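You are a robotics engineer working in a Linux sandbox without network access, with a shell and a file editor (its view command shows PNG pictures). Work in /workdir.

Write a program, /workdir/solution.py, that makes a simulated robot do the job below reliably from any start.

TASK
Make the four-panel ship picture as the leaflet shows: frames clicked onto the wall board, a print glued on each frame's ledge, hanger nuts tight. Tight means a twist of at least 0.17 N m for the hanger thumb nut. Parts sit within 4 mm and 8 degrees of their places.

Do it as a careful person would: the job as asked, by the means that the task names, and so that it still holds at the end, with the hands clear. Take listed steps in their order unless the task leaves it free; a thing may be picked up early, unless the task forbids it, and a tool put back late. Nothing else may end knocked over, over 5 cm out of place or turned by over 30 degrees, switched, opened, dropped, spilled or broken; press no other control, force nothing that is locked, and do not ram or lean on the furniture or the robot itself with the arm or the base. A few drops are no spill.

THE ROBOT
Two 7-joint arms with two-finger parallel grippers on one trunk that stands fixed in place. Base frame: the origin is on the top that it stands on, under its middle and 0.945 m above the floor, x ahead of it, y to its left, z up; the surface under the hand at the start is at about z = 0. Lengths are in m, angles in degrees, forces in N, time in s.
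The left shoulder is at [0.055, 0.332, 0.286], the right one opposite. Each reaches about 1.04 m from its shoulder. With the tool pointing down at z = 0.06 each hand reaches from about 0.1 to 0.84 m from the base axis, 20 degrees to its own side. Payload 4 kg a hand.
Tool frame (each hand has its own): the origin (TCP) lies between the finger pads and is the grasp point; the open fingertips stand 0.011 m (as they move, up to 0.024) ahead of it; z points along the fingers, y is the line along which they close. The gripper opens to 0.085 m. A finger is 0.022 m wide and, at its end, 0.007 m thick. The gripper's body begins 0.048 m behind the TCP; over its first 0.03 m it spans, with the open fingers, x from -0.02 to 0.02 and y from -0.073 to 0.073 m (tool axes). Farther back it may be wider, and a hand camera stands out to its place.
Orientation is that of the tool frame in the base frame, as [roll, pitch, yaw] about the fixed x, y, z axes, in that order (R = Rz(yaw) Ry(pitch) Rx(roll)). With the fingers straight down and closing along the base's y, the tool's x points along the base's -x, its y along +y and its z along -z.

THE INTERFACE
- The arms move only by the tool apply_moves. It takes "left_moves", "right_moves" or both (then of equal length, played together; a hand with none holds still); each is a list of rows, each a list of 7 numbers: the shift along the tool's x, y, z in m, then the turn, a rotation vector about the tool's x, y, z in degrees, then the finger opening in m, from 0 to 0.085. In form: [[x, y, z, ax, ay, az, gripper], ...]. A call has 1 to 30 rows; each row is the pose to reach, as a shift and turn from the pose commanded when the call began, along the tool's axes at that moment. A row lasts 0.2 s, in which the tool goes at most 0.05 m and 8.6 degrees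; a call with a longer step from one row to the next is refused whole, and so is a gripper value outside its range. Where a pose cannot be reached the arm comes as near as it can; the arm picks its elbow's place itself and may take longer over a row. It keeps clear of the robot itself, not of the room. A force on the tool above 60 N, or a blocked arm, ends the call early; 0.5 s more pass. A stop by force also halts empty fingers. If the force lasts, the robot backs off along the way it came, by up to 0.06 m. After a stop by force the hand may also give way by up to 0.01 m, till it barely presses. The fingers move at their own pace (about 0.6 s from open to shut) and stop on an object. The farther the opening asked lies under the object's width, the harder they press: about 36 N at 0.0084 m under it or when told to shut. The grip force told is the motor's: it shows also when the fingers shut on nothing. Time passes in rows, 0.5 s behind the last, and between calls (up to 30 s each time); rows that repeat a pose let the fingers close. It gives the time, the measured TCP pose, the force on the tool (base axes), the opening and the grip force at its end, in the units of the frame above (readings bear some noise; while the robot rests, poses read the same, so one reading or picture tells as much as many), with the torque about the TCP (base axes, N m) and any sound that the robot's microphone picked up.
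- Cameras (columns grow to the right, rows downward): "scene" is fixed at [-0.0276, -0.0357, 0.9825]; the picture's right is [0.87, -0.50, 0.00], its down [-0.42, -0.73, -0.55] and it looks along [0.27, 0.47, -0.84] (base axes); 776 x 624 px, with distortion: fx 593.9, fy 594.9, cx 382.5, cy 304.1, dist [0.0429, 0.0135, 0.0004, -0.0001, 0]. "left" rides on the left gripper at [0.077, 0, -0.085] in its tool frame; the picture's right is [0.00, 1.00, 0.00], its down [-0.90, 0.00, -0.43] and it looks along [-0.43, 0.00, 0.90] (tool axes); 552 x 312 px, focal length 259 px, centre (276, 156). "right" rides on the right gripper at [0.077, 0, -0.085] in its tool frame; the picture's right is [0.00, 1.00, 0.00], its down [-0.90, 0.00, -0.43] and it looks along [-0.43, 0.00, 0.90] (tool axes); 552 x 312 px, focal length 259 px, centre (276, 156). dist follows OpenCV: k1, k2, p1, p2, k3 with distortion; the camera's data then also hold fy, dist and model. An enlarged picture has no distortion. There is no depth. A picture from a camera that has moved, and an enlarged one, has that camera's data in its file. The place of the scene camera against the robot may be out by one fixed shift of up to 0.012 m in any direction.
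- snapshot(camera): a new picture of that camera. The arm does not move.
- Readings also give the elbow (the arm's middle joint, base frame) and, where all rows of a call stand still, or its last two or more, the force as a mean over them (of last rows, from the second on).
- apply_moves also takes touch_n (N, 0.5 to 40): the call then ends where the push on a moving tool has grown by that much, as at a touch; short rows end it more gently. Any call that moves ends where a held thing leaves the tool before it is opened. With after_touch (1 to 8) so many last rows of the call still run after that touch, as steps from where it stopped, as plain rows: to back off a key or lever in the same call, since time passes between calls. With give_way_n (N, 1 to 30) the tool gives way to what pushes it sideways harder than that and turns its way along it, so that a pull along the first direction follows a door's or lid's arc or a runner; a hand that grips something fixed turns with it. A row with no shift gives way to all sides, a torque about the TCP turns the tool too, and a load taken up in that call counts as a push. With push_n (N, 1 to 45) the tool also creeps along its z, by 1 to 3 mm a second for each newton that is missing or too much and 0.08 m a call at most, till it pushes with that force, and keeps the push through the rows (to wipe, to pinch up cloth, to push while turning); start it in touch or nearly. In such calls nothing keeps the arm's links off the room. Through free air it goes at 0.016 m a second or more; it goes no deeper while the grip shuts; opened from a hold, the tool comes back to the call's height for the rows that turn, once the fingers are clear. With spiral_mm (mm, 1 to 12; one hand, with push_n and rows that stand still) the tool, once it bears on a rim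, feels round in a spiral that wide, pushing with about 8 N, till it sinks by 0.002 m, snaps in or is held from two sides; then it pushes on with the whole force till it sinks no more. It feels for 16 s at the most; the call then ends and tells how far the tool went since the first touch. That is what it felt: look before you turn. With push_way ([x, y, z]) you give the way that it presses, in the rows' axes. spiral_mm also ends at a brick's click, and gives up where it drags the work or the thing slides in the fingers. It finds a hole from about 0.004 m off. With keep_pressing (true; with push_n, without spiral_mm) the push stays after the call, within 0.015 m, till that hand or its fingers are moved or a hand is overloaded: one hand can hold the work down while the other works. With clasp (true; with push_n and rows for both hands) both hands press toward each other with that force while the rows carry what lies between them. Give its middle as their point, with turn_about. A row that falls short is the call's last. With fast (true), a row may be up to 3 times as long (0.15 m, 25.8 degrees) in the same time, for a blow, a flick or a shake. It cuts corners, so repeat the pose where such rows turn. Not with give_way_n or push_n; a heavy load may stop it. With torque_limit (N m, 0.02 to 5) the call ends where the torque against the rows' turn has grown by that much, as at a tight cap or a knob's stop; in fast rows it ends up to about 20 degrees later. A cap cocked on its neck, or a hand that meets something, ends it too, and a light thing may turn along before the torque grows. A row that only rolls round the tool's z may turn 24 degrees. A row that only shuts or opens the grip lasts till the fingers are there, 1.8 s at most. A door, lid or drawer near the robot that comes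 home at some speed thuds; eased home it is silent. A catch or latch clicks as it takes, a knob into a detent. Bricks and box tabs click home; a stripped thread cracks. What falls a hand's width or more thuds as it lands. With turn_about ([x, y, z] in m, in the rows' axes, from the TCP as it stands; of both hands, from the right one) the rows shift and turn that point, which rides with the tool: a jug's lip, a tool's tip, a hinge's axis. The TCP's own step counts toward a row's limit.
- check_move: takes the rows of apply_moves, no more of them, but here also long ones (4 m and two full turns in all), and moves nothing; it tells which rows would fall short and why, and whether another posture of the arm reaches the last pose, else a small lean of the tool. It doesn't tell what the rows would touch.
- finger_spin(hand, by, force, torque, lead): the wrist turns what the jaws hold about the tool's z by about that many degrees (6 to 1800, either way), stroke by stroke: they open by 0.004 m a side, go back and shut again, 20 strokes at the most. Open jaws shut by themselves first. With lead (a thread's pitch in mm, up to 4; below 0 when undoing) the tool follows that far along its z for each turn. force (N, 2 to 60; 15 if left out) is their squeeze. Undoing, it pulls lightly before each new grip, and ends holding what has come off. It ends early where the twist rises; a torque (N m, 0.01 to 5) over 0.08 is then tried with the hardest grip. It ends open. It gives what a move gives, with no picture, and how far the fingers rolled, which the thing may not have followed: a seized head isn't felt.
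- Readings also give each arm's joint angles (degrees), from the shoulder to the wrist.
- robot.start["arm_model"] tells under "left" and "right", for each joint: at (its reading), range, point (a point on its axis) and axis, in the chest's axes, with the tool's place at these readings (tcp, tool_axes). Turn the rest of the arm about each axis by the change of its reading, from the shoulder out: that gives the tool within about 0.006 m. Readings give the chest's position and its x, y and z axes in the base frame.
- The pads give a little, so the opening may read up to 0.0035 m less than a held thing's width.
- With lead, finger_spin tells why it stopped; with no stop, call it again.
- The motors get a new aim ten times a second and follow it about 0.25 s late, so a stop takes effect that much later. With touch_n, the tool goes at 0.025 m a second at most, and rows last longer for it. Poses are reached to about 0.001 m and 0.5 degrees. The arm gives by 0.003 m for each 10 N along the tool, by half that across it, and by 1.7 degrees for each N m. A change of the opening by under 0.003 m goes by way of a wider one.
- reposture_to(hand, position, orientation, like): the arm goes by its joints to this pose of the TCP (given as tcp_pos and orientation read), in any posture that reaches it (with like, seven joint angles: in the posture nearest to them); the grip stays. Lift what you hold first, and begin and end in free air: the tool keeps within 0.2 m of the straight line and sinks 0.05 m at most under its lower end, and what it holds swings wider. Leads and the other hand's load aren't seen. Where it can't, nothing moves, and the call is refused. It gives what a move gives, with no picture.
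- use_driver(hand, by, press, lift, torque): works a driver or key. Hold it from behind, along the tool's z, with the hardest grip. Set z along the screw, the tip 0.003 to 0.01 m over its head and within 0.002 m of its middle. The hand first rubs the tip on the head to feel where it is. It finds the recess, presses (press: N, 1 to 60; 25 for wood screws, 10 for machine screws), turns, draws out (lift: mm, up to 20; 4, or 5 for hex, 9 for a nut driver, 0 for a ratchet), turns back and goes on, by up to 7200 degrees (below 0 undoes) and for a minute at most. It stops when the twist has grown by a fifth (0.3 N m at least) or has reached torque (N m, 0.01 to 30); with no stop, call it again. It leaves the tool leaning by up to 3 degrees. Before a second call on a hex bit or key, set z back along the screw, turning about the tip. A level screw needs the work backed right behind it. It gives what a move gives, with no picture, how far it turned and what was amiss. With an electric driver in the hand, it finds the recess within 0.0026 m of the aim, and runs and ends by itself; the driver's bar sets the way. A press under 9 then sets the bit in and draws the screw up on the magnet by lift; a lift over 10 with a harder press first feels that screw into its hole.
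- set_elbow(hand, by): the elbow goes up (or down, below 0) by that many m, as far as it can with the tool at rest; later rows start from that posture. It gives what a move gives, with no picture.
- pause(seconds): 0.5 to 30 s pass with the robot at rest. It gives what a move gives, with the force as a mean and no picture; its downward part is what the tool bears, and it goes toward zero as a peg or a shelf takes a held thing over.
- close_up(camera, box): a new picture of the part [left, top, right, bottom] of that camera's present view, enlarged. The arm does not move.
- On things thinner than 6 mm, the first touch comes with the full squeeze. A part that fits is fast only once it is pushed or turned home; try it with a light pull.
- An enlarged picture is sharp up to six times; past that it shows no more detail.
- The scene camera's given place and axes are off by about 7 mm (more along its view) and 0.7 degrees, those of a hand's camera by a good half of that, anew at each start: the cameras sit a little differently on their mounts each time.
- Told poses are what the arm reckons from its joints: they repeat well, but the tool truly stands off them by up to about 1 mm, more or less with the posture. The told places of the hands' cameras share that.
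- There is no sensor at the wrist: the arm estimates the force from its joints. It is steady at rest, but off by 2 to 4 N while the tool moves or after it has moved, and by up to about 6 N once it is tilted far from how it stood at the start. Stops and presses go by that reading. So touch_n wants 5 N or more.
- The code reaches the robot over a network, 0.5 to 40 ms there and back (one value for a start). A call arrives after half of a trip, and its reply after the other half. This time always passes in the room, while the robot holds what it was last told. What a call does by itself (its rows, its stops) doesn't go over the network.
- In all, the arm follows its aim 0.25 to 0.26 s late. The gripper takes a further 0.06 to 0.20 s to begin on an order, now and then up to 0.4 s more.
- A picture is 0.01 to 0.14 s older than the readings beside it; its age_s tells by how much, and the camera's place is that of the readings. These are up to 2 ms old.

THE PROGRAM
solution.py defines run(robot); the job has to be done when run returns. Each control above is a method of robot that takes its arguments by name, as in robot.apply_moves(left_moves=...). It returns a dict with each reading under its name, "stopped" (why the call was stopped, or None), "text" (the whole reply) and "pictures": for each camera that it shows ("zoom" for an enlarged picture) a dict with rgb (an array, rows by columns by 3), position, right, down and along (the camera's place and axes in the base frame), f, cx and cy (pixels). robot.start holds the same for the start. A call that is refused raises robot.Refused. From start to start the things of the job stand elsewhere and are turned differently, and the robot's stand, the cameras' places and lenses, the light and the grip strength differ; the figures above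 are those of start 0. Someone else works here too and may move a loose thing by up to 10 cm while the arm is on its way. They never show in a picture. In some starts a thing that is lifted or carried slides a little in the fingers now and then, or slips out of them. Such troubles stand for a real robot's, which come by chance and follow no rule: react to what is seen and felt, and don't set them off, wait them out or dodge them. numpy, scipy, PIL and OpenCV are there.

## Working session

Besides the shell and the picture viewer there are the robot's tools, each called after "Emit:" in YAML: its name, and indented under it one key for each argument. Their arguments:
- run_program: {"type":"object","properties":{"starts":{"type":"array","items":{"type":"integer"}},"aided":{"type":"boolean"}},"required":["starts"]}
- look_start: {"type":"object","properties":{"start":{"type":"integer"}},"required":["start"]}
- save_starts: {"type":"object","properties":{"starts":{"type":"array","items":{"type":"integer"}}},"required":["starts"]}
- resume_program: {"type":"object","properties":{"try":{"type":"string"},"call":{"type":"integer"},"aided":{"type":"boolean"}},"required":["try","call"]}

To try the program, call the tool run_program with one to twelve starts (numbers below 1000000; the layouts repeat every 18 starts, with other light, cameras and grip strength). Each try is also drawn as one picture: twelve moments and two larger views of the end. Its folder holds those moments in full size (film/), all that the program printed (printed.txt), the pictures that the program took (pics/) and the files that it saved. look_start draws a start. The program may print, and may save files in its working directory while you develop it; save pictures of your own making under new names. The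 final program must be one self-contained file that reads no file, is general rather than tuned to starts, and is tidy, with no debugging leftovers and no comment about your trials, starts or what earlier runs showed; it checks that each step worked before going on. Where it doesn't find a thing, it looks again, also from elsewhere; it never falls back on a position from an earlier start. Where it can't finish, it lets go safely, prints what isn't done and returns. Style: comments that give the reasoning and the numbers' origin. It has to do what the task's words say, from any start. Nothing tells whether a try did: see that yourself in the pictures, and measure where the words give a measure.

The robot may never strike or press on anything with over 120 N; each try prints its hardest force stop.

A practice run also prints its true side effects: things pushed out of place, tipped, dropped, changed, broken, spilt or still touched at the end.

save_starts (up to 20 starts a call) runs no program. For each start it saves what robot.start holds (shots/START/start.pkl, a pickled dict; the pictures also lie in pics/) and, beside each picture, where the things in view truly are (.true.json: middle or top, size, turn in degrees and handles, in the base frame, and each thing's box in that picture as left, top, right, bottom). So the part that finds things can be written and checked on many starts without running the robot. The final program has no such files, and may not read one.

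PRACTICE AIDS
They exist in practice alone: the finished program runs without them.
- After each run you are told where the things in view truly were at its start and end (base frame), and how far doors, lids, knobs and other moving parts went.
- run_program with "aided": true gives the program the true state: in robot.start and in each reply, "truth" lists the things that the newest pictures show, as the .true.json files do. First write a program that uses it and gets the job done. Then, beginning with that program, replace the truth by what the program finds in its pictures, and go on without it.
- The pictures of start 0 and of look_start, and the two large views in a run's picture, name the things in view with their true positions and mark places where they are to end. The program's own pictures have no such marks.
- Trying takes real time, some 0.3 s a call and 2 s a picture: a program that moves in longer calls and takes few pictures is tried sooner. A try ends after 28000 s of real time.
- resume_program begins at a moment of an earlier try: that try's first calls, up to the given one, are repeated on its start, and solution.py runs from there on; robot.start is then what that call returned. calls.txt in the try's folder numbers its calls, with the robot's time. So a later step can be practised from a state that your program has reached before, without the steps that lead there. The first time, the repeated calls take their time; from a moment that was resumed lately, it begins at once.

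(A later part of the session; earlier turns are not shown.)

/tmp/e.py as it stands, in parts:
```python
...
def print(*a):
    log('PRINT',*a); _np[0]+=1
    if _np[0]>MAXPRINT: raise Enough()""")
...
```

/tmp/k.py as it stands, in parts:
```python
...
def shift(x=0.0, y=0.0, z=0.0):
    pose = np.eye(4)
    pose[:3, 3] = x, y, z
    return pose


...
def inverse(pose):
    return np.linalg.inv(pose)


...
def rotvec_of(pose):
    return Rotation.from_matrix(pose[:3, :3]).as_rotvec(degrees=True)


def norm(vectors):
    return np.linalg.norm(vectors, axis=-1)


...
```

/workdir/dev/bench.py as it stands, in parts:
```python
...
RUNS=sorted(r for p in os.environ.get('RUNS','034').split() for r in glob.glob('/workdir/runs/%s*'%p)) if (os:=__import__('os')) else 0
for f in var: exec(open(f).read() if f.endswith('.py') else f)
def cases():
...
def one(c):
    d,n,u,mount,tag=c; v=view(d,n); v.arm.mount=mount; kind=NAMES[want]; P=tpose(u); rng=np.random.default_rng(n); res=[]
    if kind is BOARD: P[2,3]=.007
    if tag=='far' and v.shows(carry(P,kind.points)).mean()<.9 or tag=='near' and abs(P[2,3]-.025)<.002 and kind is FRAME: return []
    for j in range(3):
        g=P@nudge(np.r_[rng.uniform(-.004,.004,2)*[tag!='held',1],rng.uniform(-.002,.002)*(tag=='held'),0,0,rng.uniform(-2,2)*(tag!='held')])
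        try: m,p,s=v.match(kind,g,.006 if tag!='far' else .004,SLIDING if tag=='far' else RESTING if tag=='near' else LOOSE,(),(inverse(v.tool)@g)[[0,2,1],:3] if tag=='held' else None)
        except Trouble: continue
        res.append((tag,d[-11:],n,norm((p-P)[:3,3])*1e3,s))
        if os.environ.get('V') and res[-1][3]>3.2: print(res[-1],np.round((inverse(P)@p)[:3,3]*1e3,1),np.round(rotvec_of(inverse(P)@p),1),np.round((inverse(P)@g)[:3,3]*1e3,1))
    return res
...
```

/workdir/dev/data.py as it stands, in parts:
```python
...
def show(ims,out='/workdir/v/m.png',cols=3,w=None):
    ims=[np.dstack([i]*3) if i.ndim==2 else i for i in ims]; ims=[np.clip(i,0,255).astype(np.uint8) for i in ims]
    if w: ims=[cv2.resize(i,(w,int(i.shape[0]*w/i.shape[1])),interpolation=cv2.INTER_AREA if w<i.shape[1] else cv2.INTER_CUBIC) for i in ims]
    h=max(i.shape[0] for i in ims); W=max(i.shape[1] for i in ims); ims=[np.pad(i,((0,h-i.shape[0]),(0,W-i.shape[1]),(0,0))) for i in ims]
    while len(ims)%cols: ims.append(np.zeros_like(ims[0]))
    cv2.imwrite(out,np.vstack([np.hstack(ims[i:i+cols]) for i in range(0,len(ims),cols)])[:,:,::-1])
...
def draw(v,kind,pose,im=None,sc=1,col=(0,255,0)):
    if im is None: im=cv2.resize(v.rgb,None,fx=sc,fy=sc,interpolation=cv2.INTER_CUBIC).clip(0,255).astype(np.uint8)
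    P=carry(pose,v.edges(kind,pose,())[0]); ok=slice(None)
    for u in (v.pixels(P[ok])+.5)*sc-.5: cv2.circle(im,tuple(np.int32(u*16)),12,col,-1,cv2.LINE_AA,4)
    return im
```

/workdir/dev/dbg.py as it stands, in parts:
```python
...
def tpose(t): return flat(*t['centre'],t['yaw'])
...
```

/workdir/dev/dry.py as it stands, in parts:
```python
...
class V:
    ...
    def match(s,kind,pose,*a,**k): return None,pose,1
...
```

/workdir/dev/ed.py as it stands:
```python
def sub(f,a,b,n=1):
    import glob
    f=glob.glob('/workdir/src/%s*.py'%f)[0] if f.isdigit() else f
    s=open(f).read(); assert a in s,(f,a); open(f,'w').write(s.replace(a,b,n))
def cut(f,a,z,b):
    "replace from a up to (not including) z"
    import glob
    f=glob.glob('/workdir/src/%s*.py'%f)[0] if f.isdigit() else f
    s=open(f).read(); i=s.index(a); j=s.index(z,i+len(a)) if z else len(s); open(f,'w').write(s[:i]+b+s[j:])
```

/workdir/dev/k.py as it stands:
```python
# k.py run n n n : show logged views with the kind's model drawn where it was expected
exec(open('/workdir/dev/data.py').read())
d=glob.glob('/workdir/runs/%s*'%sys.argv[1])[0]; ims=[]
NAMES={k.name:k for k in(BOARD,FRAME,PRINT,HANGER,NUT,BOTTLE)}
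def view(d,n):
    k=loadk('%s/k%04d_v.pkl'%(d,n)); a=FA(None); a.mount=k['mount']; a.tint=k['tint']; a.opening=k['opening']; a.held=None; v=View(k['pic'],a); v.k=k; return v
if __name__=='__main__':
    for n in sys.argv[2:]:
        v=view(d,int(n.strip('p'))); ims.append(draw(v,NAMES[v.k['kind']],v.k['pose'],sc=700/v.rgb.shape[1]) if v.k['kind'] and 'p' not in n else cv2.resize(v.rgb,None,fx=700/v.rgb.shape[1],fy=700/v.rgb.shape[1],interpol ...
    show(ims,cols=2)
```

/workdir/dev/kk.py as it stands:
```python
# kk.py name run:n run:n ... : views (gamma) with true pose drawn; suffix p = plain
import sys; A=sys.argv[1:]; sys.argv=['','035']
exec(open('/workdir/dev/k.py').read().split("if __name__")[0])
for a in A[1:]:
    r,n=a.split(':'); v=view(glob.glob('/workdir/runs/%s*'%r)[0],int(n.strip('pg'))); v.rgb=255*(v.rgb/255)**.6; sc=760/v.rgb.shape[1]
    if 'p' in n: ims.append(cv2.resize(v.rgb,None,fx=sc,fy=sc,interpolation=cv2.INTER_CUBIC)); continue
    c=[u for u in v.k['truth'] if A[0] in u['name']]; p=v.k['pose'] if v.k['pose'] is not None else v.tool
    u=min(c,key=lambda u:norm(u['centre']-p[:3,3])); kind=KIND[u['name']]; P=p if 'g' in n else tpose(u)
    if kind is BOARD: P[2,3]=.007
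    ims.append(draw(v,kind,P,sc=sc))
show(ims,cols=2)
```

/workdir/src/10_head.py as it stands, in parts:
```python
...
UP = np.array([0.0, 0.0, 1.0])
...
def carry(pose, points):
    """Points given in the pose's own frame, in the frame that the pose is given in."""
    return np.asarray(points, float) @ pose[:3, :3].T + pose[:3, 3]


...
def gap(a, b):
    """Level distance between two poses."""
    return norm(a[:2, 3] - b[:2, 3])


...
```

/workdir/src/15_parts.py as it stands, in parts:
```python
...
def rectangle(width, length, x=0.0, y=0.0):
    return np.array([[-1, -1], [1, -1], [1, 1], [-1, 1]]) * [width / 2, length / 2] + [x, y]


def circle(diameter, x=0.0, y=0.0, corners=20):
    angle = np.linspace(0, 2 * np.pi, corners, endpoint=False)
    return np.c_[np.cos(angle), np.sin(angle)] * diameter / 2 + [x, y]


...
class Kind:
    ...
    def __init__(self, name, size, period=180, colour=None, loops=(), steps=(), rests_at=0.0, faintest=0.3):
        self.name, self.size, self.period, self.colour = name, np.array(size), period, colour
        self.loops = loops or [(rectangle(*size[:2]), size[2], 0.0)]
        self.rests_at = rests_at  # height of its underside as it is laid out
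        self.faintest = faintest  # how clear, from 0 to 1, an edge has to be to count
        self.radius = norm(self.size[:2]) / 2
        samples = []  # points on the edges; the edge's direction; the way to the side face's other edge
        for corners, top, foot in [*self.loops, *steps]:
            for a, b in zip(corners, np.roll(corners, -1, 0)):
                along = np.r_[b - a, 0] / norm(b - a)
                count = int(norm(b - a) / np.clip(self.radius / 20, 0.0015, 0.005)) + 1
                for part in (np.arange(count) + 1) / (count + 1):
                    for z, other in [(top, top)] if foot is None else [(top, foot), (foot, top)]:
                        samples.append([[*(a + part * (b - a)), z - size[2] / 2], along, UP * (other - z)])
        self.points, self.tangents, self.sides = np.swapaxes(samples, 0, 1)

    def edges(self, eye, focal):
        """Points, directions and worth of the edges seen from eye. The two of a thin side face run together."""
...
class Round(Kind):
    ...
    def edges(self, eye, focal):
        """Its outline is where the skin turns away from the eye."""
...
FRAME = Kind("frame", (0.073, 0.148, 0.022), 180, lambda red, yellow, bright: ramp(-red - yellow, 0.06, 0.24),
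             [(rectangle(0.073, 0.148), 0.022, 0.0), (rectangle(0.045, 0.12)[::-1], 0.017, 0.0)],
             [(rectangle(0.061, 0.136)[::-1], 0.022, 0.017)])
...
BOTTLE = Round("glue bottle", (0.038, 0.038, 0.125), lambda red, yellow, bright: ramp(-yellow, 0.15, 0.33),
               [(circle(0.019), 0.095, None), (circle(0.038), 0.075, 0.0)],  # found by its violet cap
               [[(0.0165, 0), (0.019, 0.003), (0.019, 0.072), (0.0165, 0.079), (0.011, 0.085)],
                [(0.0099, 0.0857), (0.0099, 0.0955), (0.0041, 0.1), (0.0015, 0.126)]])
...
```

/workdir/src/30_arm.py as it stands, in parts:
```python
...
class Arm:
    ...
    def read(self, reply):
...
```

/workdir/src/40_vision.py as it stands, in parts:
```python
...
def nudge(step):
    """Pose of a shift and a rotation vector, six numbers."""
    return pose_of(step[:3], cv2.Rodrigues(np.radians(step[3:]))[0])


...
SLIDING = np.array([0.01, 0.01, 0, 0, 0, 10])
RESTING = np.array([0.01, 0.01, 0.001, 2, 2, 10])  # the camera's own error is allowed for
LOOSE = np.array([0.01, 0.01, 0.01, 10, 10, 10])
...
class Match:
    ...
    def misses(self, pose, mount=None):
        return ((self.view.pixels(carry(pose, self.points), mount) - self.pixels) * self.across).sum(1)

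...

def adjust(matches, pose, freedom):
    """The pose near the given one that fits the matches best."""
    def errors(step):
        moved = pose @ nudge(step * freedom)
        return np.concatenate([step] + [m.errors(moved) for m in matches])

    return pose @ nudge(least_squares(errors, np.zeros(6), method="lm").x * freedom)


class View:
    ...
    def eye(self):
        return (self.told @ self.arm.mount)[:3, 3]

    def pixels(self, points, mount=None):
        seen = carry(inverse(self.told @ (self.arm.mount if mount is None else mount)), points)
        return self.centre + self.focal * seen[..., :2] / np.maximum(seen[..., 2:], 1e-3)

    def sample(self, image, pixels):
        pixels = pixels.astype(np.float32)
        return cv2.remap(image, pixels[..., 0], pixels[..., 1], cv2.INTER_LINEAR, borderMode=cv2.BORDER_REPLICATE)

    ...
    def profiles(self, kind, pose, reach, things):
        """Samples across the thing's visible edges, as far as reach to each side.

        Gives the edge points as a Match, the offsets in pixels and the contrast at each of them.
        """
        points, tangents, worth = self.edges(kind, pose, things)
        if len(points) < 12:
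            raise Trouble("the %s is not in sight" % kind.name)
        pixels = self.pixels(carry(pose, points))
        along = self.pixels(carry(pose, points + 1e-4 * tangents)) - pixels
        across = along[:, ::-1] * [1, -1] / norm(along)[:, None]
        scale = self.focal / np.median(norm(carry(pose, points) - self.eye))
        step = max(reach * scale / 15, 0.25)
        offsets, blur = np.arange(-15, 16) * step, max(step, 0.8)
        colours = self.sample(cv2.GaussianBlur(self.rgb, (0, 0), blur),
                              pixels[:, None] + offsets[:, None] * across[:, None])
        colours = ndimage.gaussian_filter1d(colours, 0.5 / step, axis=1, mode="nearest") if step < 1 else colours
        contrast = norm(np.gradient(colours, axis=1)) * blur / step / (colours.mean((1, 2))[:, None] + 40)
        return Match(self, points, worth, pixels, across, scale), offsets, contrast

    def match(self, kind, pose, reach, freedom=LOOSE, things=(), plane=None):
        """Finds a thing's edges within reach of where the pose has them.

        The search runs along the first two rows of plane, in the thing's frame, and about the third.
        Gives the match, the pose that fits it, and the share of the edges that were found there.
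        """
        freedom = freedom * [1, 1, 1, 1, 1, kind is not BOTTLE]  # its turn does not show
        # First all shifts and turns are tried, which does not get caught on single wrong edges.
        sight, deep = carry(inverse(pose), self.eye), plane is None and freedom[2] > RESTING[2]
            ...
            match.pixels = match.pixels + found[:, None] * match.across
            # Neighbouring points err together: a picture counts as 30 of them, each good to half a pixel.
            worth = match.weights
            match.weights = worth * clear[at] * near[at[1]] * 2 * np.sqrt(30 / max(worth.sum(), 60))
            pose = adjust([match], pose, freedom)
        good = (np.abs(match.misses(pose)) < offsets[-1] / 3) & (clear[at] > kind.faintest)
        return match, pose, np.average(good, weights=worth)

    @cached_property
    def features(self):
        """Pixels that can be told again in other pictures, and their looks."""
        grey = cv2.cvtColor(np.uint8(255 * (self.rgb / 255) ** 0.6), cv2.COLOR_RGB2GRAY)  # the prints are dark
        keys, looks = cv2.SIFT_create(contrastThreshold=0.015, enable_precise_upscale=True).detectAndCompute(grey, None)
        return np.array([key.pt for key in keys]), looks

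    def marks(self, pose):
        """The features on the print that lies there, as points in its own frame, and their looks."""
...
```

```bash
cd /workdir; cat > /tmp/l.py <<'E'
import sys; sys.argv=['','035']
exec(open('/workdir/dev/k.py').read().split("if __name__")[0])
for r,n in (('034_start54',104),('034_start55',82),('035_start109',105),('035_start109',57),('035_start110',76),('035_start125',93),('035_start116',235)):
    v=view(glob.glob('/workdir/runs/%s*'%r)[0],n); u=min([u for u in v.k['truth'] if 'frame' in u['name']],key=lambda u:norm(u['centre']-v.k['pose'][:3,3])); P=tpose(u)
    out=[]
    for dy in np.arange(-8,9,1):
        m,p,s=v.match(FRAME,P@shift(0,dy/1e3),0.0005,RESTING)
        d=(inverse(P)@p)[:3,3]*1e3; out.append((round(d[1],1),round(s,2)))
    print(r,n,v.rgb.shape,round(v.focal),'guess',np.round((inverse(P)@v.k['pose'])[:3,3]*1e3,1),[(float(a),float(b)) for a,b in dict.fromkeys(out)])
    ims.append(draw(v,FRAME,P,sc=760/v.rgb.shape[1]))
show([ims[i] for i in (0,1,2,6)],cols=2)
E
OMP_NUM_THREADS=1 python3 /tmp/l.py
```

```text
034_start54 104 (312, 552, 3) 430 guess [-6.8  1.   0. ] [(-7.4, 0.7), (-5.8, 0.83), (-4.8, 0.75), (-3.7, 0.76), (-1.6, 0.66), (-0.4, 0.75), (0.5, 0.83), (0.6, 0.83), (1.1, 0.85), (2.3, 0.74), (3.4, 0.76), (6.0, 0.74), (6.5, 0.79), (6.5, 0.8), (6.6, 0.79), (9.2, 0.71)]
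034_start55 82 (312, 552, 3) 394 guess [0.8 1.9 0. ] [(-6.7, 0.71), (-5.8, 0.7), (-5.0, 0.74), (-4.8, 0.74), (-3.1, 0.82), (-0.8, 0.78), (0.9, 0.84), (1.2, 0.91), (1.3, 0.89), (2.9, 0.85), (2.9, 0.86), (4.3, 0.76), (6.3, 0.76), (7.0, 0.82), (7.0, 0.81), (9.0, 0.71)]
035_start109 105 (312, 552, 3) 378 guess [-0.2 -0.1  0. ] [(-6.8, 0.63), (-7.0, 0.67), (-5.0, 0.69), (-3.7, 0.6), (-3.7, 0.61), (-1.4, 0.7), (-0.5, 0.73), (-0.4, 0.81), (1.3, 0.76), (1.3, 0.74), (2.8, 0.6), (4.6, 0.67), (5.8, 0.65), (6.2, 0.69), (7.3, 0.64), (7.4, 0.64)]
035_start109 57 (312, 552, 3) 299 guess [-0.1 -0.5  0. ] [(-8.2, 0.53), (-6.8, 0.56), (-4.7, 0.57), (-3.2, 0.55), (-1.1, 0.58), (-0.9, 0.59), (-0.7, 0.61), (1.4, 0.5), (3.4, 0.48), (4.0, 0.59), (4.2, 0.6), (5.3, 0.52), (6.9, 0.49), (8.9, 0.45)]
035_start110 76 (312, 552, 3) 349 guess [0.6 0.6 0. ] [(-8.7, 0.73), (-7.4, 0.72), (-5.4, 0.75), (-5.0, 0.77), (-4.1, 0.81), (-2.5, 0.73), (-1.4, 0.82), (-1.1, 0.78), (-1.0, 0.79), (0.5, 0.82), (0.8, 0.83), (2.6, 0.7), (4.0, 0.75), (5.0, 0.7), (5.1, 0.71), (7.9, 0.75), (8.3, 0.78)]
035_start125 93 (312, 552, 3) 378 guess [-0.4  9.7  0. ] [(-8.0, 0.79), (-6.7, 0.82), (-6.7, 0.84), (-5.4, 0.82), (-4.8, 0.8), (-1.3, 0.81), (-1.0, 0.89), (-0.8, 0.88), (0.3, 0.73), (1.5, 0.64), (3.0, 0.74), (4.9, 0.79), (4.9, 0.8), (5.2, 0.77), (6.3, 0.76), (8.3, 0.68)]
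035_start116 235 (312, 552, 3) 400 guess [-0.2  8.3  0. ] [(-7.9, 0.76), (-6.9, 0.77), (-6.7, 0.8), (-5.2, 0.75), (-4.7, 0.76), (-1.3, 0.78), (-1.1, 0.83), (-1.0, 0.85), (-0.9, 0.89), (0.3, 0.73), (2.4, 0.76), (3.6, 0.74), (4.7, 0.74), (5.7, 0.75), (7.0, 0.62), (8.4, 0.62)]
```

View /workdir/v/m.png

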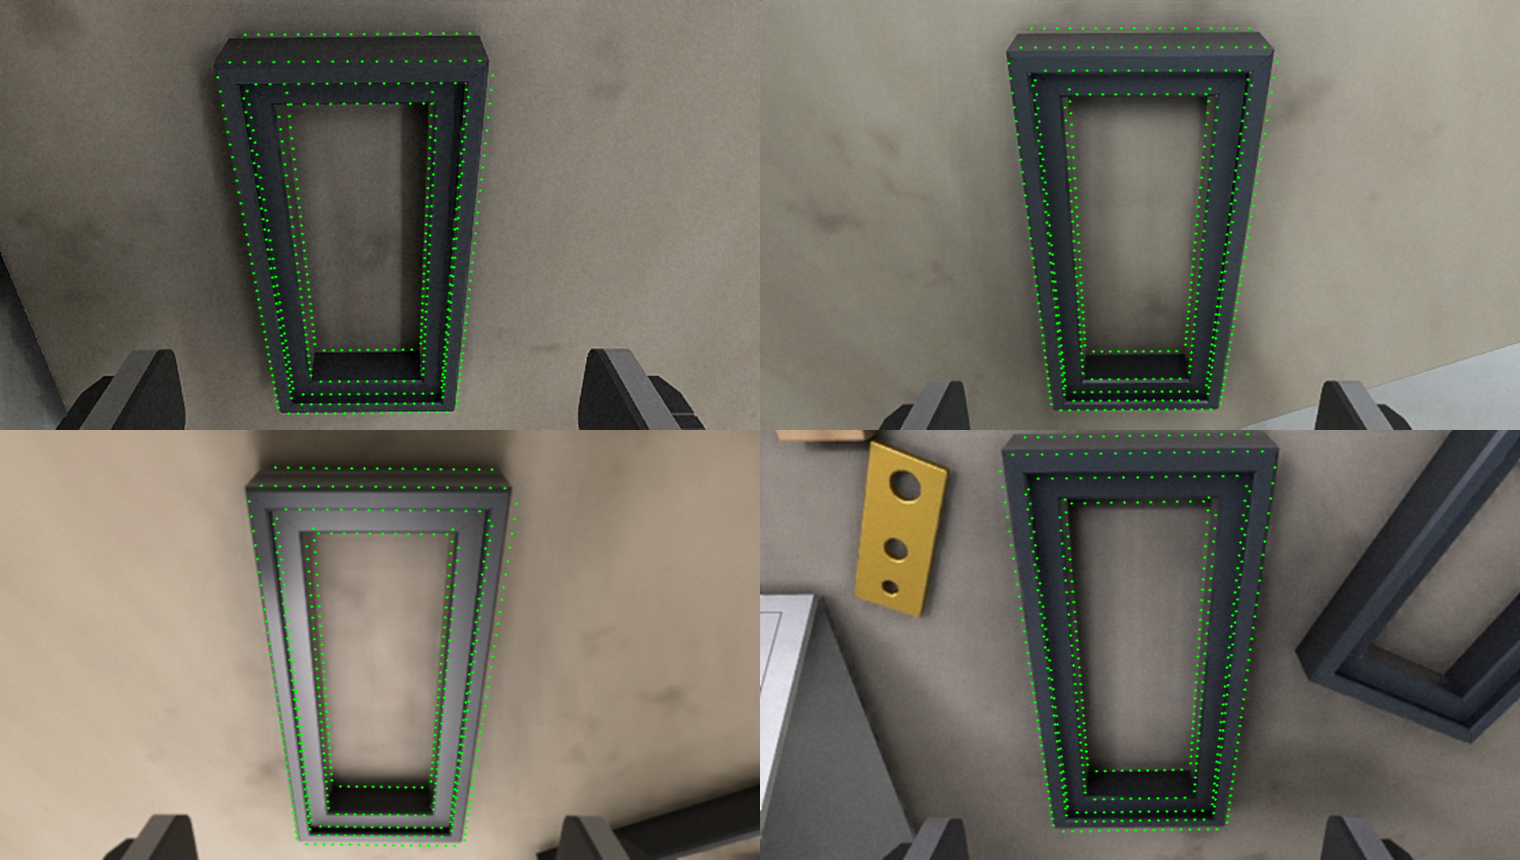

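```bash
cd /workdir; cat > /tmp/l2.py <<'E'
import sys; sys.argv=['','frame']
exec(open('/workdir/dev/bench.py').read().split("def one(c)")[0])
from collections import defaultdict
G=defaultdict(list); Z=defaultdict(list)
for d,n,u,mount,tag in cases():
    if tag!='near' or abs(u['centre'][2]-.011)>.001: continue
    v=view(d,n); v.arm.mount=mount; P=tpose(u)
    m,p,s=v.match(FRAME,P,0.0015,np.array([.01,.01,.01,2,2,10])); Z[d[-11:]].append((p[2,3]-P[2,3])*1e3)
    m,p,s=v.match(FRAME,P,0.0015,SLIDING)
    m,o,c=v.profiles(FRAME,p,.0025,())
    pts=m.points
    for i,q in enumerate(pts):
        long=min(abs(abs(q[0])-w) for w in(.0365,.0305,.0225))<1e-6 and min(abs(abs(q[1])-w) for w in(.074,.068,.06))>1e-6
        out=np.array([np.sign(q[0]),0,0]) if long else np.array([0,np.sign(q[1]),0])
        pp=v.pixels(carry(p,[q,q+out*1e-3])); k=(pp[1]-pp[0])@m.across[i]
        key=('x' if long else 'y',round(abs(q[0 if long else 1])*1e3,1),round((q[2]+.011)*1e3))
        G[key].append(np.interp(np.arange(-2,2.01,.25),(o/k)[::int(np.sign(k))],c[i][::int(np.sign(k))]))
for k in sorted(G): print(k,len(G[k]),np.round(np.mean(np.tanh(np.array(G[k])/.08),0)*100).astype(int))
print({k:round(float(np.median(z)),1) for k,z in Z.items()})
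print(u)
E
OMP_NUM_THREADS=1 RUNS="034 035" python3 /tmp/l2.py
```

```text
('x', np.float64(22.5), 0) 7510 [40 38 35 31 29 33 43 55 61 62 57 47 37 33 35 39 42]
('x', np.float64(22.5), 17) 7615 [45 46 43 39 38 43 51 59 63 63 60 61 63 61 54 42 28]
('x', np.float64(30.5), 17) 7695 [35 36 35 35 39 46 54 60 63 65 70 77 86 88 84 78 71]
('x', np.float64(30.5), 22) 7848 [37 46 54 56 56 62 75 83 88 88 79 71 69 62 51 35 22]
('x', np.float64(36.5), 0) 108 [79 71 52 70 85 88 81 80 87 74 42 15 16 21 23 23 23]
('x', np.float64(36.5), 22) 9078 [23 36 49 60 66 69 74 77 75 66 52 38 29 24 24 24 23]
('y', np.float64(60.0), 0) 1804 [59 57 55 54 53 54 58 63 68 72 73 72 69 64 59 54 50]
('y', np.float64(60.0), 17) 3312 [40 44 48 52 56 61 68 73 75 73 68 63 60 56 50 44 39]
('y', np.float64(60.0), 22) 504 [90 90 90 90 90 90 90 90 90 90 90 90 90 90 90 90 90]
('y', np.float64(68.0), 17) 2406 [43 47 50 54 59 65 71 76 81 83 81 77 79 83 84 79 73]
('y', np.float64(68.0), 22) 3743 [50 56 59 59 56 60 70 79 84 84 81 74 67 58 50 43 37]
('y', np.float64(74.0), 0) 1170 [24 28 37 46 55 64 70 70 66 54 42 36 31 31 32 28 24]
('y', np.float64(74.0), 22) 4408 [48 52 58 64 66 66 70 75 76 71 60 48 41 36 31 28 25]
{'034_start54': -0.8, '034_start55': -1.1, '034_start56': -0.9, '034_start57': -0.8, '034_start59': -0.3, '034_start60': 0.5, '35_start109': -1.4, '35_start110': -0.7, '35_start112': -0.5, '35_start116': -0.0, '35_start118': -0.4, '35_start119': -1.2, '35_start120': 0.2, '35_start122': -0.8, '35_start125': -0.2, '035_start54': -1.1}
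{'name': 'small box frame', 'centre': [0.3, 0.632, 0.084], 'size': [0.073, 0.148, 0.022], 'yaw': 89.0, 'tilt': 0, 'foot_top_z': [0.073, 0.095]}
```

```bash
cd /workdir; python3 - <<'E'
exec(open('dev/ed.py').read())
cut('40','    def match(self, kind, pose, reach','    @cached_property','''    def search(self, kind, pose, reach, freedom, things, plane):
        """Tries all shifts and turns within reach, which does not get caught on single wrong edges.

        It runs along the first two rows of plane, in the thing's frame, and about the third. Gives the
        best pose, and up to two rivals: a frame's rim and ledge also fit fairly well on one another.
        """
        sight, deep = carry(inverse(pose), self.eye), plane is None and freedom[2] > RESTING[2]
        plane = np.eye(3) if plane is None else plane
        steps = np.c_[np.vstack([plane[:2], 0 * UP, 3 * sight / norm(sight)]),
                      np.outer([0, 0, np.degrees(1 / kind.radius), 0], plane[2])] * (freedom > 0) * reach / 9
        grid = np.array(list(itertools.product(range(-9, 10), range(-9, 10), range(-5, 6),
                                               range(-3, 4) if deep else [0])), np.float32)
        match, offsets, contrast = self.profiles(kind, pose, 1.5 * reach, things)
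        few = np.arange(0, len(contrast), len(contrast) // 150 + 1)
        slopes = np.float32([match.misses(pose @ nudge(s))[few] for s in steps] / (offsets[1] - offsets[0]))
        index = np.clip(np.rint(grid @ slopes).astype(np.int32) + 15, 0, 30)
        score = np.tanh(contrast / 0.08)[few, index] @ np.sqrt(match.weights[few]) * (1 - 0.002 * norm(grid))
        poses, enough = [], 0.88 * score.max()
        while len(poses) < 3 and score.max() >= enough:
            best = grid[score.argmax()]
            poses.append(pose @ nudge(best @ steps))
            score[norm((grid - best)[:, :2] @ steps[:2, :3]) < max(0.003, reach / 3)] = -1
        if reach / 3 < max(0.001, 1.5 / match.scale):
            return poses
        return [self.search(kind, pose, reach / 3, freedom, things, None if deep else plane)[0] for pose in poses]

    def refine(self, kind, pose, freedom, things):
        """Each point goes to the clearest edge close by, and outliers count less and less."""
        for reach in (0.002, 0.001, 0.001, 0.0005):
            match, offsets, contrast = self.profiles(kind, pose, reach, things)
            left, middle, right = contrast[:, :-2], contrast[:, 1:-1], contrast[:, 2:]
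            clear = np.tanh(middle / 0.05) * (middle > left) * (middle >= right)
            near = 1 / (1 + (4 * offsets[1:-1] / offsets[-1]) ** 2)
            at = np.arange(len(clear)), (clear * near).argmax(1)
            bend = np.minimum(left - 2 * middle + right, -1e-9)[at]
            found = offsets[1:-1][at[1]] + (offsets[1] - offsets[0]) * np.clip((left - right)[at] / bend / 2, -1, 1)
            match.pixels = match.pixels + found[:, None] * match.across
            # Neighbouring points err together: a picture counts as 30 of them, each good to half a pixel.
            worth = match.weights
            match.weights = worth * clear[at] * near[at[1]] * 2 * np.sqrt(30 / max(worth.sum(), 60))
            pose = adjust([match], pose, freedom)
        good = (np.abs(match.misses(pose)) < offsets[-1] / 3) & (clear[at] > kind.faintest)
        # Short edges tell as much as long ones: a point counts the less, the more others run the same way.
        worth = worth / ((match.across @ match.across.T) ** 2 @ worth + 0.05 * worth.sum())
        return Fit([match], pose, np.average(good, weights=worth), np.average(good * np.tanh(middle[at] / MERIT), weights=worth))

    def match(self, kind, pose, reach, freedom=LOOSE, things=(), plane=None):
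        """The Fit of a thing's edges, within reach of where the pose has them."""
        freedom = freedom * [1, 1, 1, 1, 1, kind is not BOTTLE]  # its turn does not show
        return max((self.refine(kind, guess, freedom, things) for guess in
                    self.search(kind, pose, reach, freedom, things, plane)), key=lambda fit: fit.merit)

''')
sub('40','def adjust(matches','''# share is that of the thing's edges that were found at the pose; merit also weighs how strong they are.
Fit = namedtuple("Fit", "matches pose share merit")
MERIT = 0.15


def adjust(matches''')
sub('15','[(rectangle(0.073, 0.148), 0.022, 0.0), (rectangle(0.045, 0.12)[::-1], 0.017, 0.0)]','[(rectangle(0.0724, 0.1474), 0.022, 0.0), (rectangle(0.0453, 0.1202)[::-1], 0.017, 0.0)]')
sub('dev/bench.py','try: m,p,s=v.match(kind,g,.006 if','try: m,p,s,_=v.match(kind,g,REACH if')
sub('dev/bench.py','for f in var:','REACH=.006\nfor f in var:')
E
export OMP_NUM_THREADS=1 RUNS="034 035"; for m in 0.05 0.15 0.3; do python3 dev/bench.py frame MERIT=$m; done; time python3 dev/bench.py frame REACH=.012
```

```text
far  n=285 bad   8  med err 1.2  share good min/5%/med [0.65 0.71 0.87] bad max/med [0.85 0.81] [('59', 9), ('09', 6), ('13', 6), ('13', 8), ('16', 8), ('18', 9)]
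near n=384 bad   4  med err 1.2  share good min/5%/med [0.66 0.75 0.86] bad max/med [0.83 0.8 ] [('10', 78), ('16', 134)]
held n=108 bad   7  med err 1.1  share good min/5%/med [0.66 0.72 0.83] bad max/med [0.89 0.81] [('57', 90), ('57', 124), ('16', 155), ('22', 67), ('25', 77)]
far  n=285 bad  11  med err 1.2  share good min/5%/med [0.65 0.71 0.86] bad max/med [0.89 0.81] [('55', 8), ('57', 8), ('59', 9), ('09', 6), ('13', 6), ('13', 8), ('16', 8), ('18', 9)]
near n=384 bad   2  med err 1.2  share good min/5%/med [0.66 0.75 0.86] bad max/med [0.83 0.82] [('10', 78)]
held n=108 bad   6  med err 1.1  share good min/5%/med [0.66 0.69 0.83] bad max/med [0.89 0.82] [('57', 90), ('09', 64), ('16', 155), ('22', 67), ('25', 77)]
far  n=285 bad  19  med err 1.3  share good min/5%/med [0.65 0.71 0.86] bad max/med [0.89 0.82] [('54', 7), ('55', 8), ('56', 9), ('57', 8), ('59', 9), ('09', 6), ('13', 6), ('13', 8)]
near n=384 bad   2  med err 1.2  share good min/5%/med [0.66 0.75 0.86] bad max/med [0.83 0.82] [('10', 78)]
held n=108 bad  10  med err 1.1  share good min/5%/med [0.66 0.69 0.83] bad max/med [0.89 0.81] [('57', 90), ('09', 64), ('16', 60), ('16', 155), ('18', 117), ('22', 67), ('22', 806), ('25', 77)]
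far  n=285 bad  11  med err 1.2  share good min/5%/med [0.65 0.71 0.86] bad max/med [0.89 0.81] [('55', 8), ('57', 8), ('59', 9), ('09', 6), ('13', 6), ('13', 8), ('16', 8), ('18', 9)]
near n=384 bad   8  med err 1.2  share good min/5%/med [0.66 0.76 0.87] bad max/med [0.82 0.76] [('54', 84), ('54', 122), ('60', 103), ('09', 57), ('10', 78), ('18', 82)]
held n=108 bad   5  med err 1.1  share good min/5%/med [0.67 0.71 0.83] bad max/med [0.88 0.86] [('57', 90), ('16', 155), ('22', 67)]
real	0m53.884s
user	1m39.999s
sys	0m2.909s
```

```bash
cd /workdir; export OMP_NUM_THREADS=1 RUNS="034 035"; V=1 python3 dev/bench.py frame MERIT=.1 | grep held;  python3 dev/kk.py frame 034_start57:90 035_start116:155 035_start122:67 035_start125:77 035_start110:78 035_start116:134
```

```text
('held', '034_start57', 90, np.float64(4.5919430210083485), np.float64(0.837133815540502)) [ 0.1  4.3 -1.5] [-0.9 -0.1 -0.1] [0.  1.5 0.1]
('held', '35_start116', 155, np.float64(7.930284252683366), np.float64(0.7268515330750124)) [ 0.1 -7.2 -3.3] [-0.2  0.  -0.2] [ 0.  -1.4 -0.4]
('held', '35_start125', 77, np.float64(4.329149540264608), np.float64(0.8119598489589123)) [-0.1 -4.3  0. ] [-0.7 -0.4  0.1] [ 0.   0.4 -1. ]
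('held', '35_start125', 77, np.float64(4.422798194316315), np.float64(0.8079793720127579)) [-0.1 -4.4  0. ] [-0.8 -0.1  0.1] [ 0.  -0.9  1.2]
('held', '034_start57', 124, np.float64(4.522384873988854), np.float64(0.6945253783928289)) [-0.   4.5 -0.3] [-0.2  0.6  0. ] [ 0.  -1.2 -0.7]
('held', '35_start109', 64, np.float64(5.768388232546679), np.float64(0.8000445399426555)) [-0.1  5.5 -1.8] [-0.5 -0.2  0.1] [ 0.   0.2 -1.7]
('held', '35_start122', 67, np.float64(5.016778430238868), np.float64(0.8679109056546246)) [ 0.  -4.8 -1.5] [ 0.8 -0.2  0.3] [ 0.  -3.   0.1]
('held', '35_start122', 67, np.float64(4.966247038648474), np.float64(0.8874231175075203)) [ 0.  -4.7 -1.5] [ 0.8 -0.2  0.4] [ 0.  -0.5 -0.8]
held n=108 bad   8  med err 1.1  share good min/5%/med [0.66 0.69 0.83] bad max/med [0.89 0.81] [('57', 90), ('57', 124), ('09', 64), ('16', 155), ('22', 67), ('25', 77)]
```

View /workdir/v/m.png

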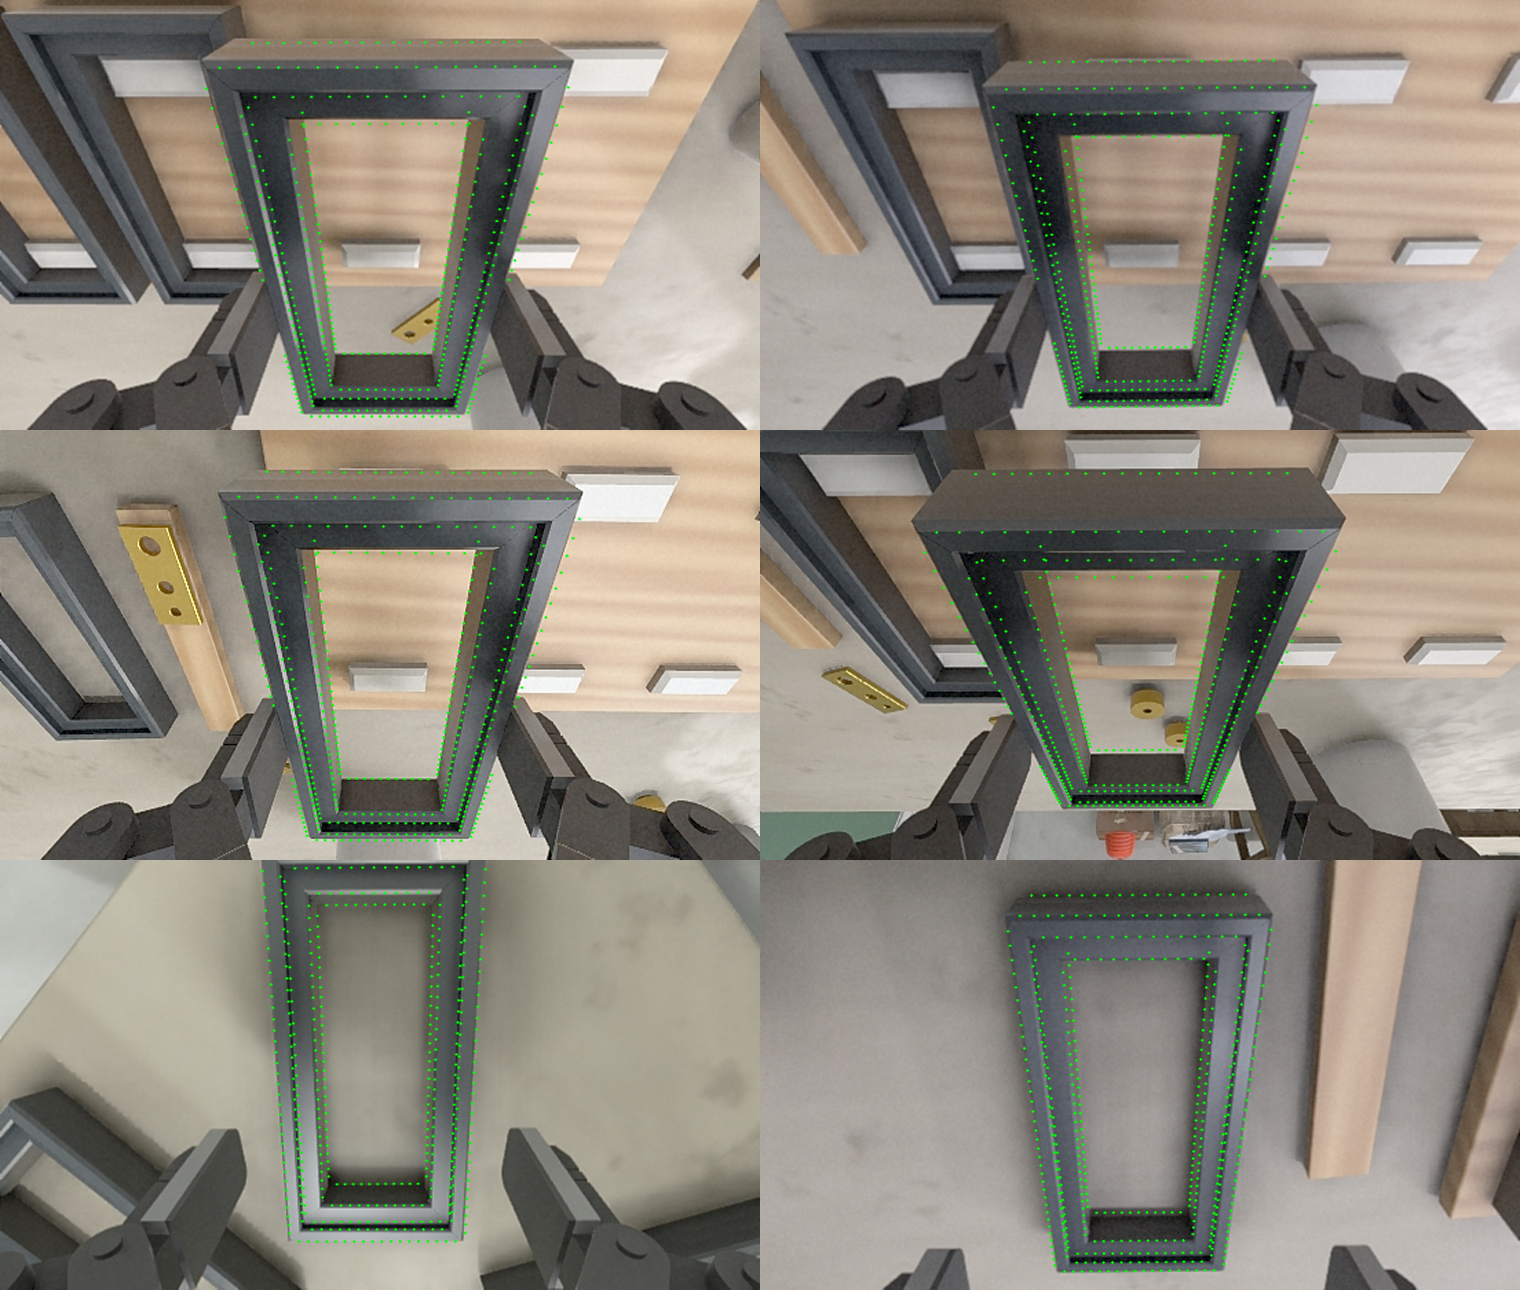

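```bash
cd /workdir; python3 - <<'E'
exec(open('dev/ed.py').read())
sub('40','''        colours = self.sample(cv2.GaussianBlur(self.rgb, (0, 0), blur),
                              pixels[:, None] + offsets[:, None] * across[:, None])
''','''        image, line = cv2.GaussianBlur(self.rgb, (0, 0), blur), pixels[:, None] + offsets[:, None] * across[:, None]
        # Each point stands for a stretch of its edge; the mean over that is rid of most of the grain.
        colours = np.mean([self.sample(image, line + along[:, None] * part * kind.spacing / 1e-4)
                           for part in (-0.6, -0.3, 0, 0.3, 0.6)], 0)
''')
sub('15','''        self.radius = norm(self.size[:2]) / 2
''','''        self.radius = norm(self.size[:2]) / 2
        self.spacing = np.clip(self.radius / 20, 0.0015, 0.005)
''')
sub('15','np.clip(self.radius / 20, 0.0015, 0.005)) + 1','self.spacing) + 1')
E
cat > dev/t_al.py <<'E'
# share/merit of the right fit against lengthwise aliases, near+held frame views
import sys; A=sys.argv[1:]; sys.argv=['','frame']+A
exec(open('/workdir/dev/bench.py').read().split("def one(c)")[0])
def one(c):
    d,n,u,mount,tag=c
    v=view(d,n); v.arm.mount=mount; P=tpose(u); F=LOOSE if tag=='held' else RESTING
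    f=v.match(FRAME,P,.002,F); W=[v.refine(FRAME,f.pose@shift(0,y),F,()) for y in(-.008,-.006,-.004,.004,.006,.008)]
    W=[w for w in W if gap(w.pose,f.pose)>.003]
    return f.share,f.merit,max(w.share for w in W),max(w.merit for w in W),tag=='held'
import multiprocessing as mp; cv2.setNumThreads(1)
with mp.Pool(2) as Pl: R=np.array(Pl.map(one,[c for c in cases() if c[4]=='held' or c[4]=='near' and abs(c[2]['centre'][2]-.011)<.001]))
for h in(0,1):
    r=R[R[:,4]==h]; p=lambda x:np.round(np.percentile(x,[0,5,50,95,100]),2)
    print(h,len(r),'share',p(r[:,0]),'alias',p(r[:,2]),'margin',p(r[:,0]-r[:,2]),'merit ratio',p(r[:,1]/r[:,3]))
E
export OMP_NUM_THREADS=1 RUNS="034 035"; python3 dev/t_al.py;  python3 dev/t_al.py FRAME.spacing=0;  python3 dev/t_al.py FRAME.spacing=.008; python3 dev/t_al.py FRAME.faintest=.5;
```

```text
0 128 share [0.66 0.74 0.87 0.94 0.97] alias [0.59 0.66 0.74 0.81 0.85] margin [-0.1  -0.01  0.13  0.23  0.27] merit ratio [0.88 1.05 1.29 1.48 1.69]
1 36 share [0.62 0.72 0.82 0.93 0.94] alias [0.57 0.66 0.75 0.8  0.82] margin [-0.11  0.01  0.08  0.18  0.24] merit ratio [0.85 1.   1.17 1.41 1.51]
0 128 share [0.66 0.75 0.86 0.93 0.96] alias [0.62 0.67 0.75 0.82 0.86] margin [-0.11 -0.    0.12  0.2   0.25] merit ratio [0.87 1.07 1.29 1.46 1.65]
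1 36 share [0.64 0.75 0.83 0.9  0.95] alias [0.6  0.65 0.76 0.82 0.82] margin [-0.1  -0.01  0.07  0.22  0.23] merit ratio [0.85 1.01 1.16 1.44 1.54]
0 128 share [0.67 0.75 0.87 0.94 0.96] alias [0.59 0.65 0.74 0.82 0.86] margin [-0.14 -0.02  0.12  0.21  0.26] merit ratio [0.88 1.03 1.29 1.46 1.66]
1 36 share [0.6  0.67 0.82 0.93 0.96] alias [0.57 0.61 0.75 0.8  0.81] margin [-0.09  0.    0.08  0.2   0.23] merit ratio [0.86 1.   1.19 1.42 1.52]
0 128 share [0.63 0.71 0.84 0.93 0.97] alias [0.51 0.6  0.68 0.77 0.8 ] margin [-0.08  0.    0.15  0.25  0.29] merit ratio [0.87 1.05 1.3  1.5  1.74]
1 36 share [0.62 0.71 0.8  0.92 0.93] alias [0.55 0.59 0.69 0.75 0.79] margin [-0.09  0.02  0.13  0.23  0.26] merit ratio [0.85 1.   1.18 1.43 1.52]
```

```bash
cd /workdir; cat > /tmp/l3.py <<'E'
import sys; sys.argv=['','035']
exec(open('/workdir/dev/k.py').read().split("if __name__")[0])
for r,n,dy in (('035_start122',67,0),('035_start122',67,-.0048)):
    v=view(glob.glob('/workdir/runs/%s*'%r)[0],n); u=min([u for u in v.k['truth'] if 'frame' in u['name']],key=lambda u:norm(u['centre']-v.k['pose'][:3,3])); P=tpose(u)
    f=v.refine(FRAME,P@shift(0,dy,dy*.3),LOOSE,()); m=f.matches[0]; print(f.share,f.merit,(inverse(P)@f.pose)[:3,3]*1e3,rotvec_of(inverse(P)@f.pose))
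    v.rgb=255*(v.rgb/255)**.6; im=draw(v,FRAME,f.pose,sc=3,col=(255,0,0))
    for u,w,e in zip(m.pixels,m.weights,m.misses(f.pose)):
        if abs(e)<1.25: cv2.circle(im,tuple(np.int32(((u+.5)*3-.5)*16)),24,(0,int(min(255,w*600)),0),-1,cv2.LINE_AA,4)
    ims.append(im[:,420:1260])
show(ims,cols=2)
E
OMP_NUM_THREADS=1 python3 /tmp/l3.py
```

```text
0.905851994130063 0.7151770157392436 [-0.0449 -0.639  -0.9685] [0.0446 0.0649 0.2949]
0.7221234870331559 0.5544683447651512 [-0.0298 -4.7497 -1.2575] [ 0.3074 -0.1277  0.3424]
```

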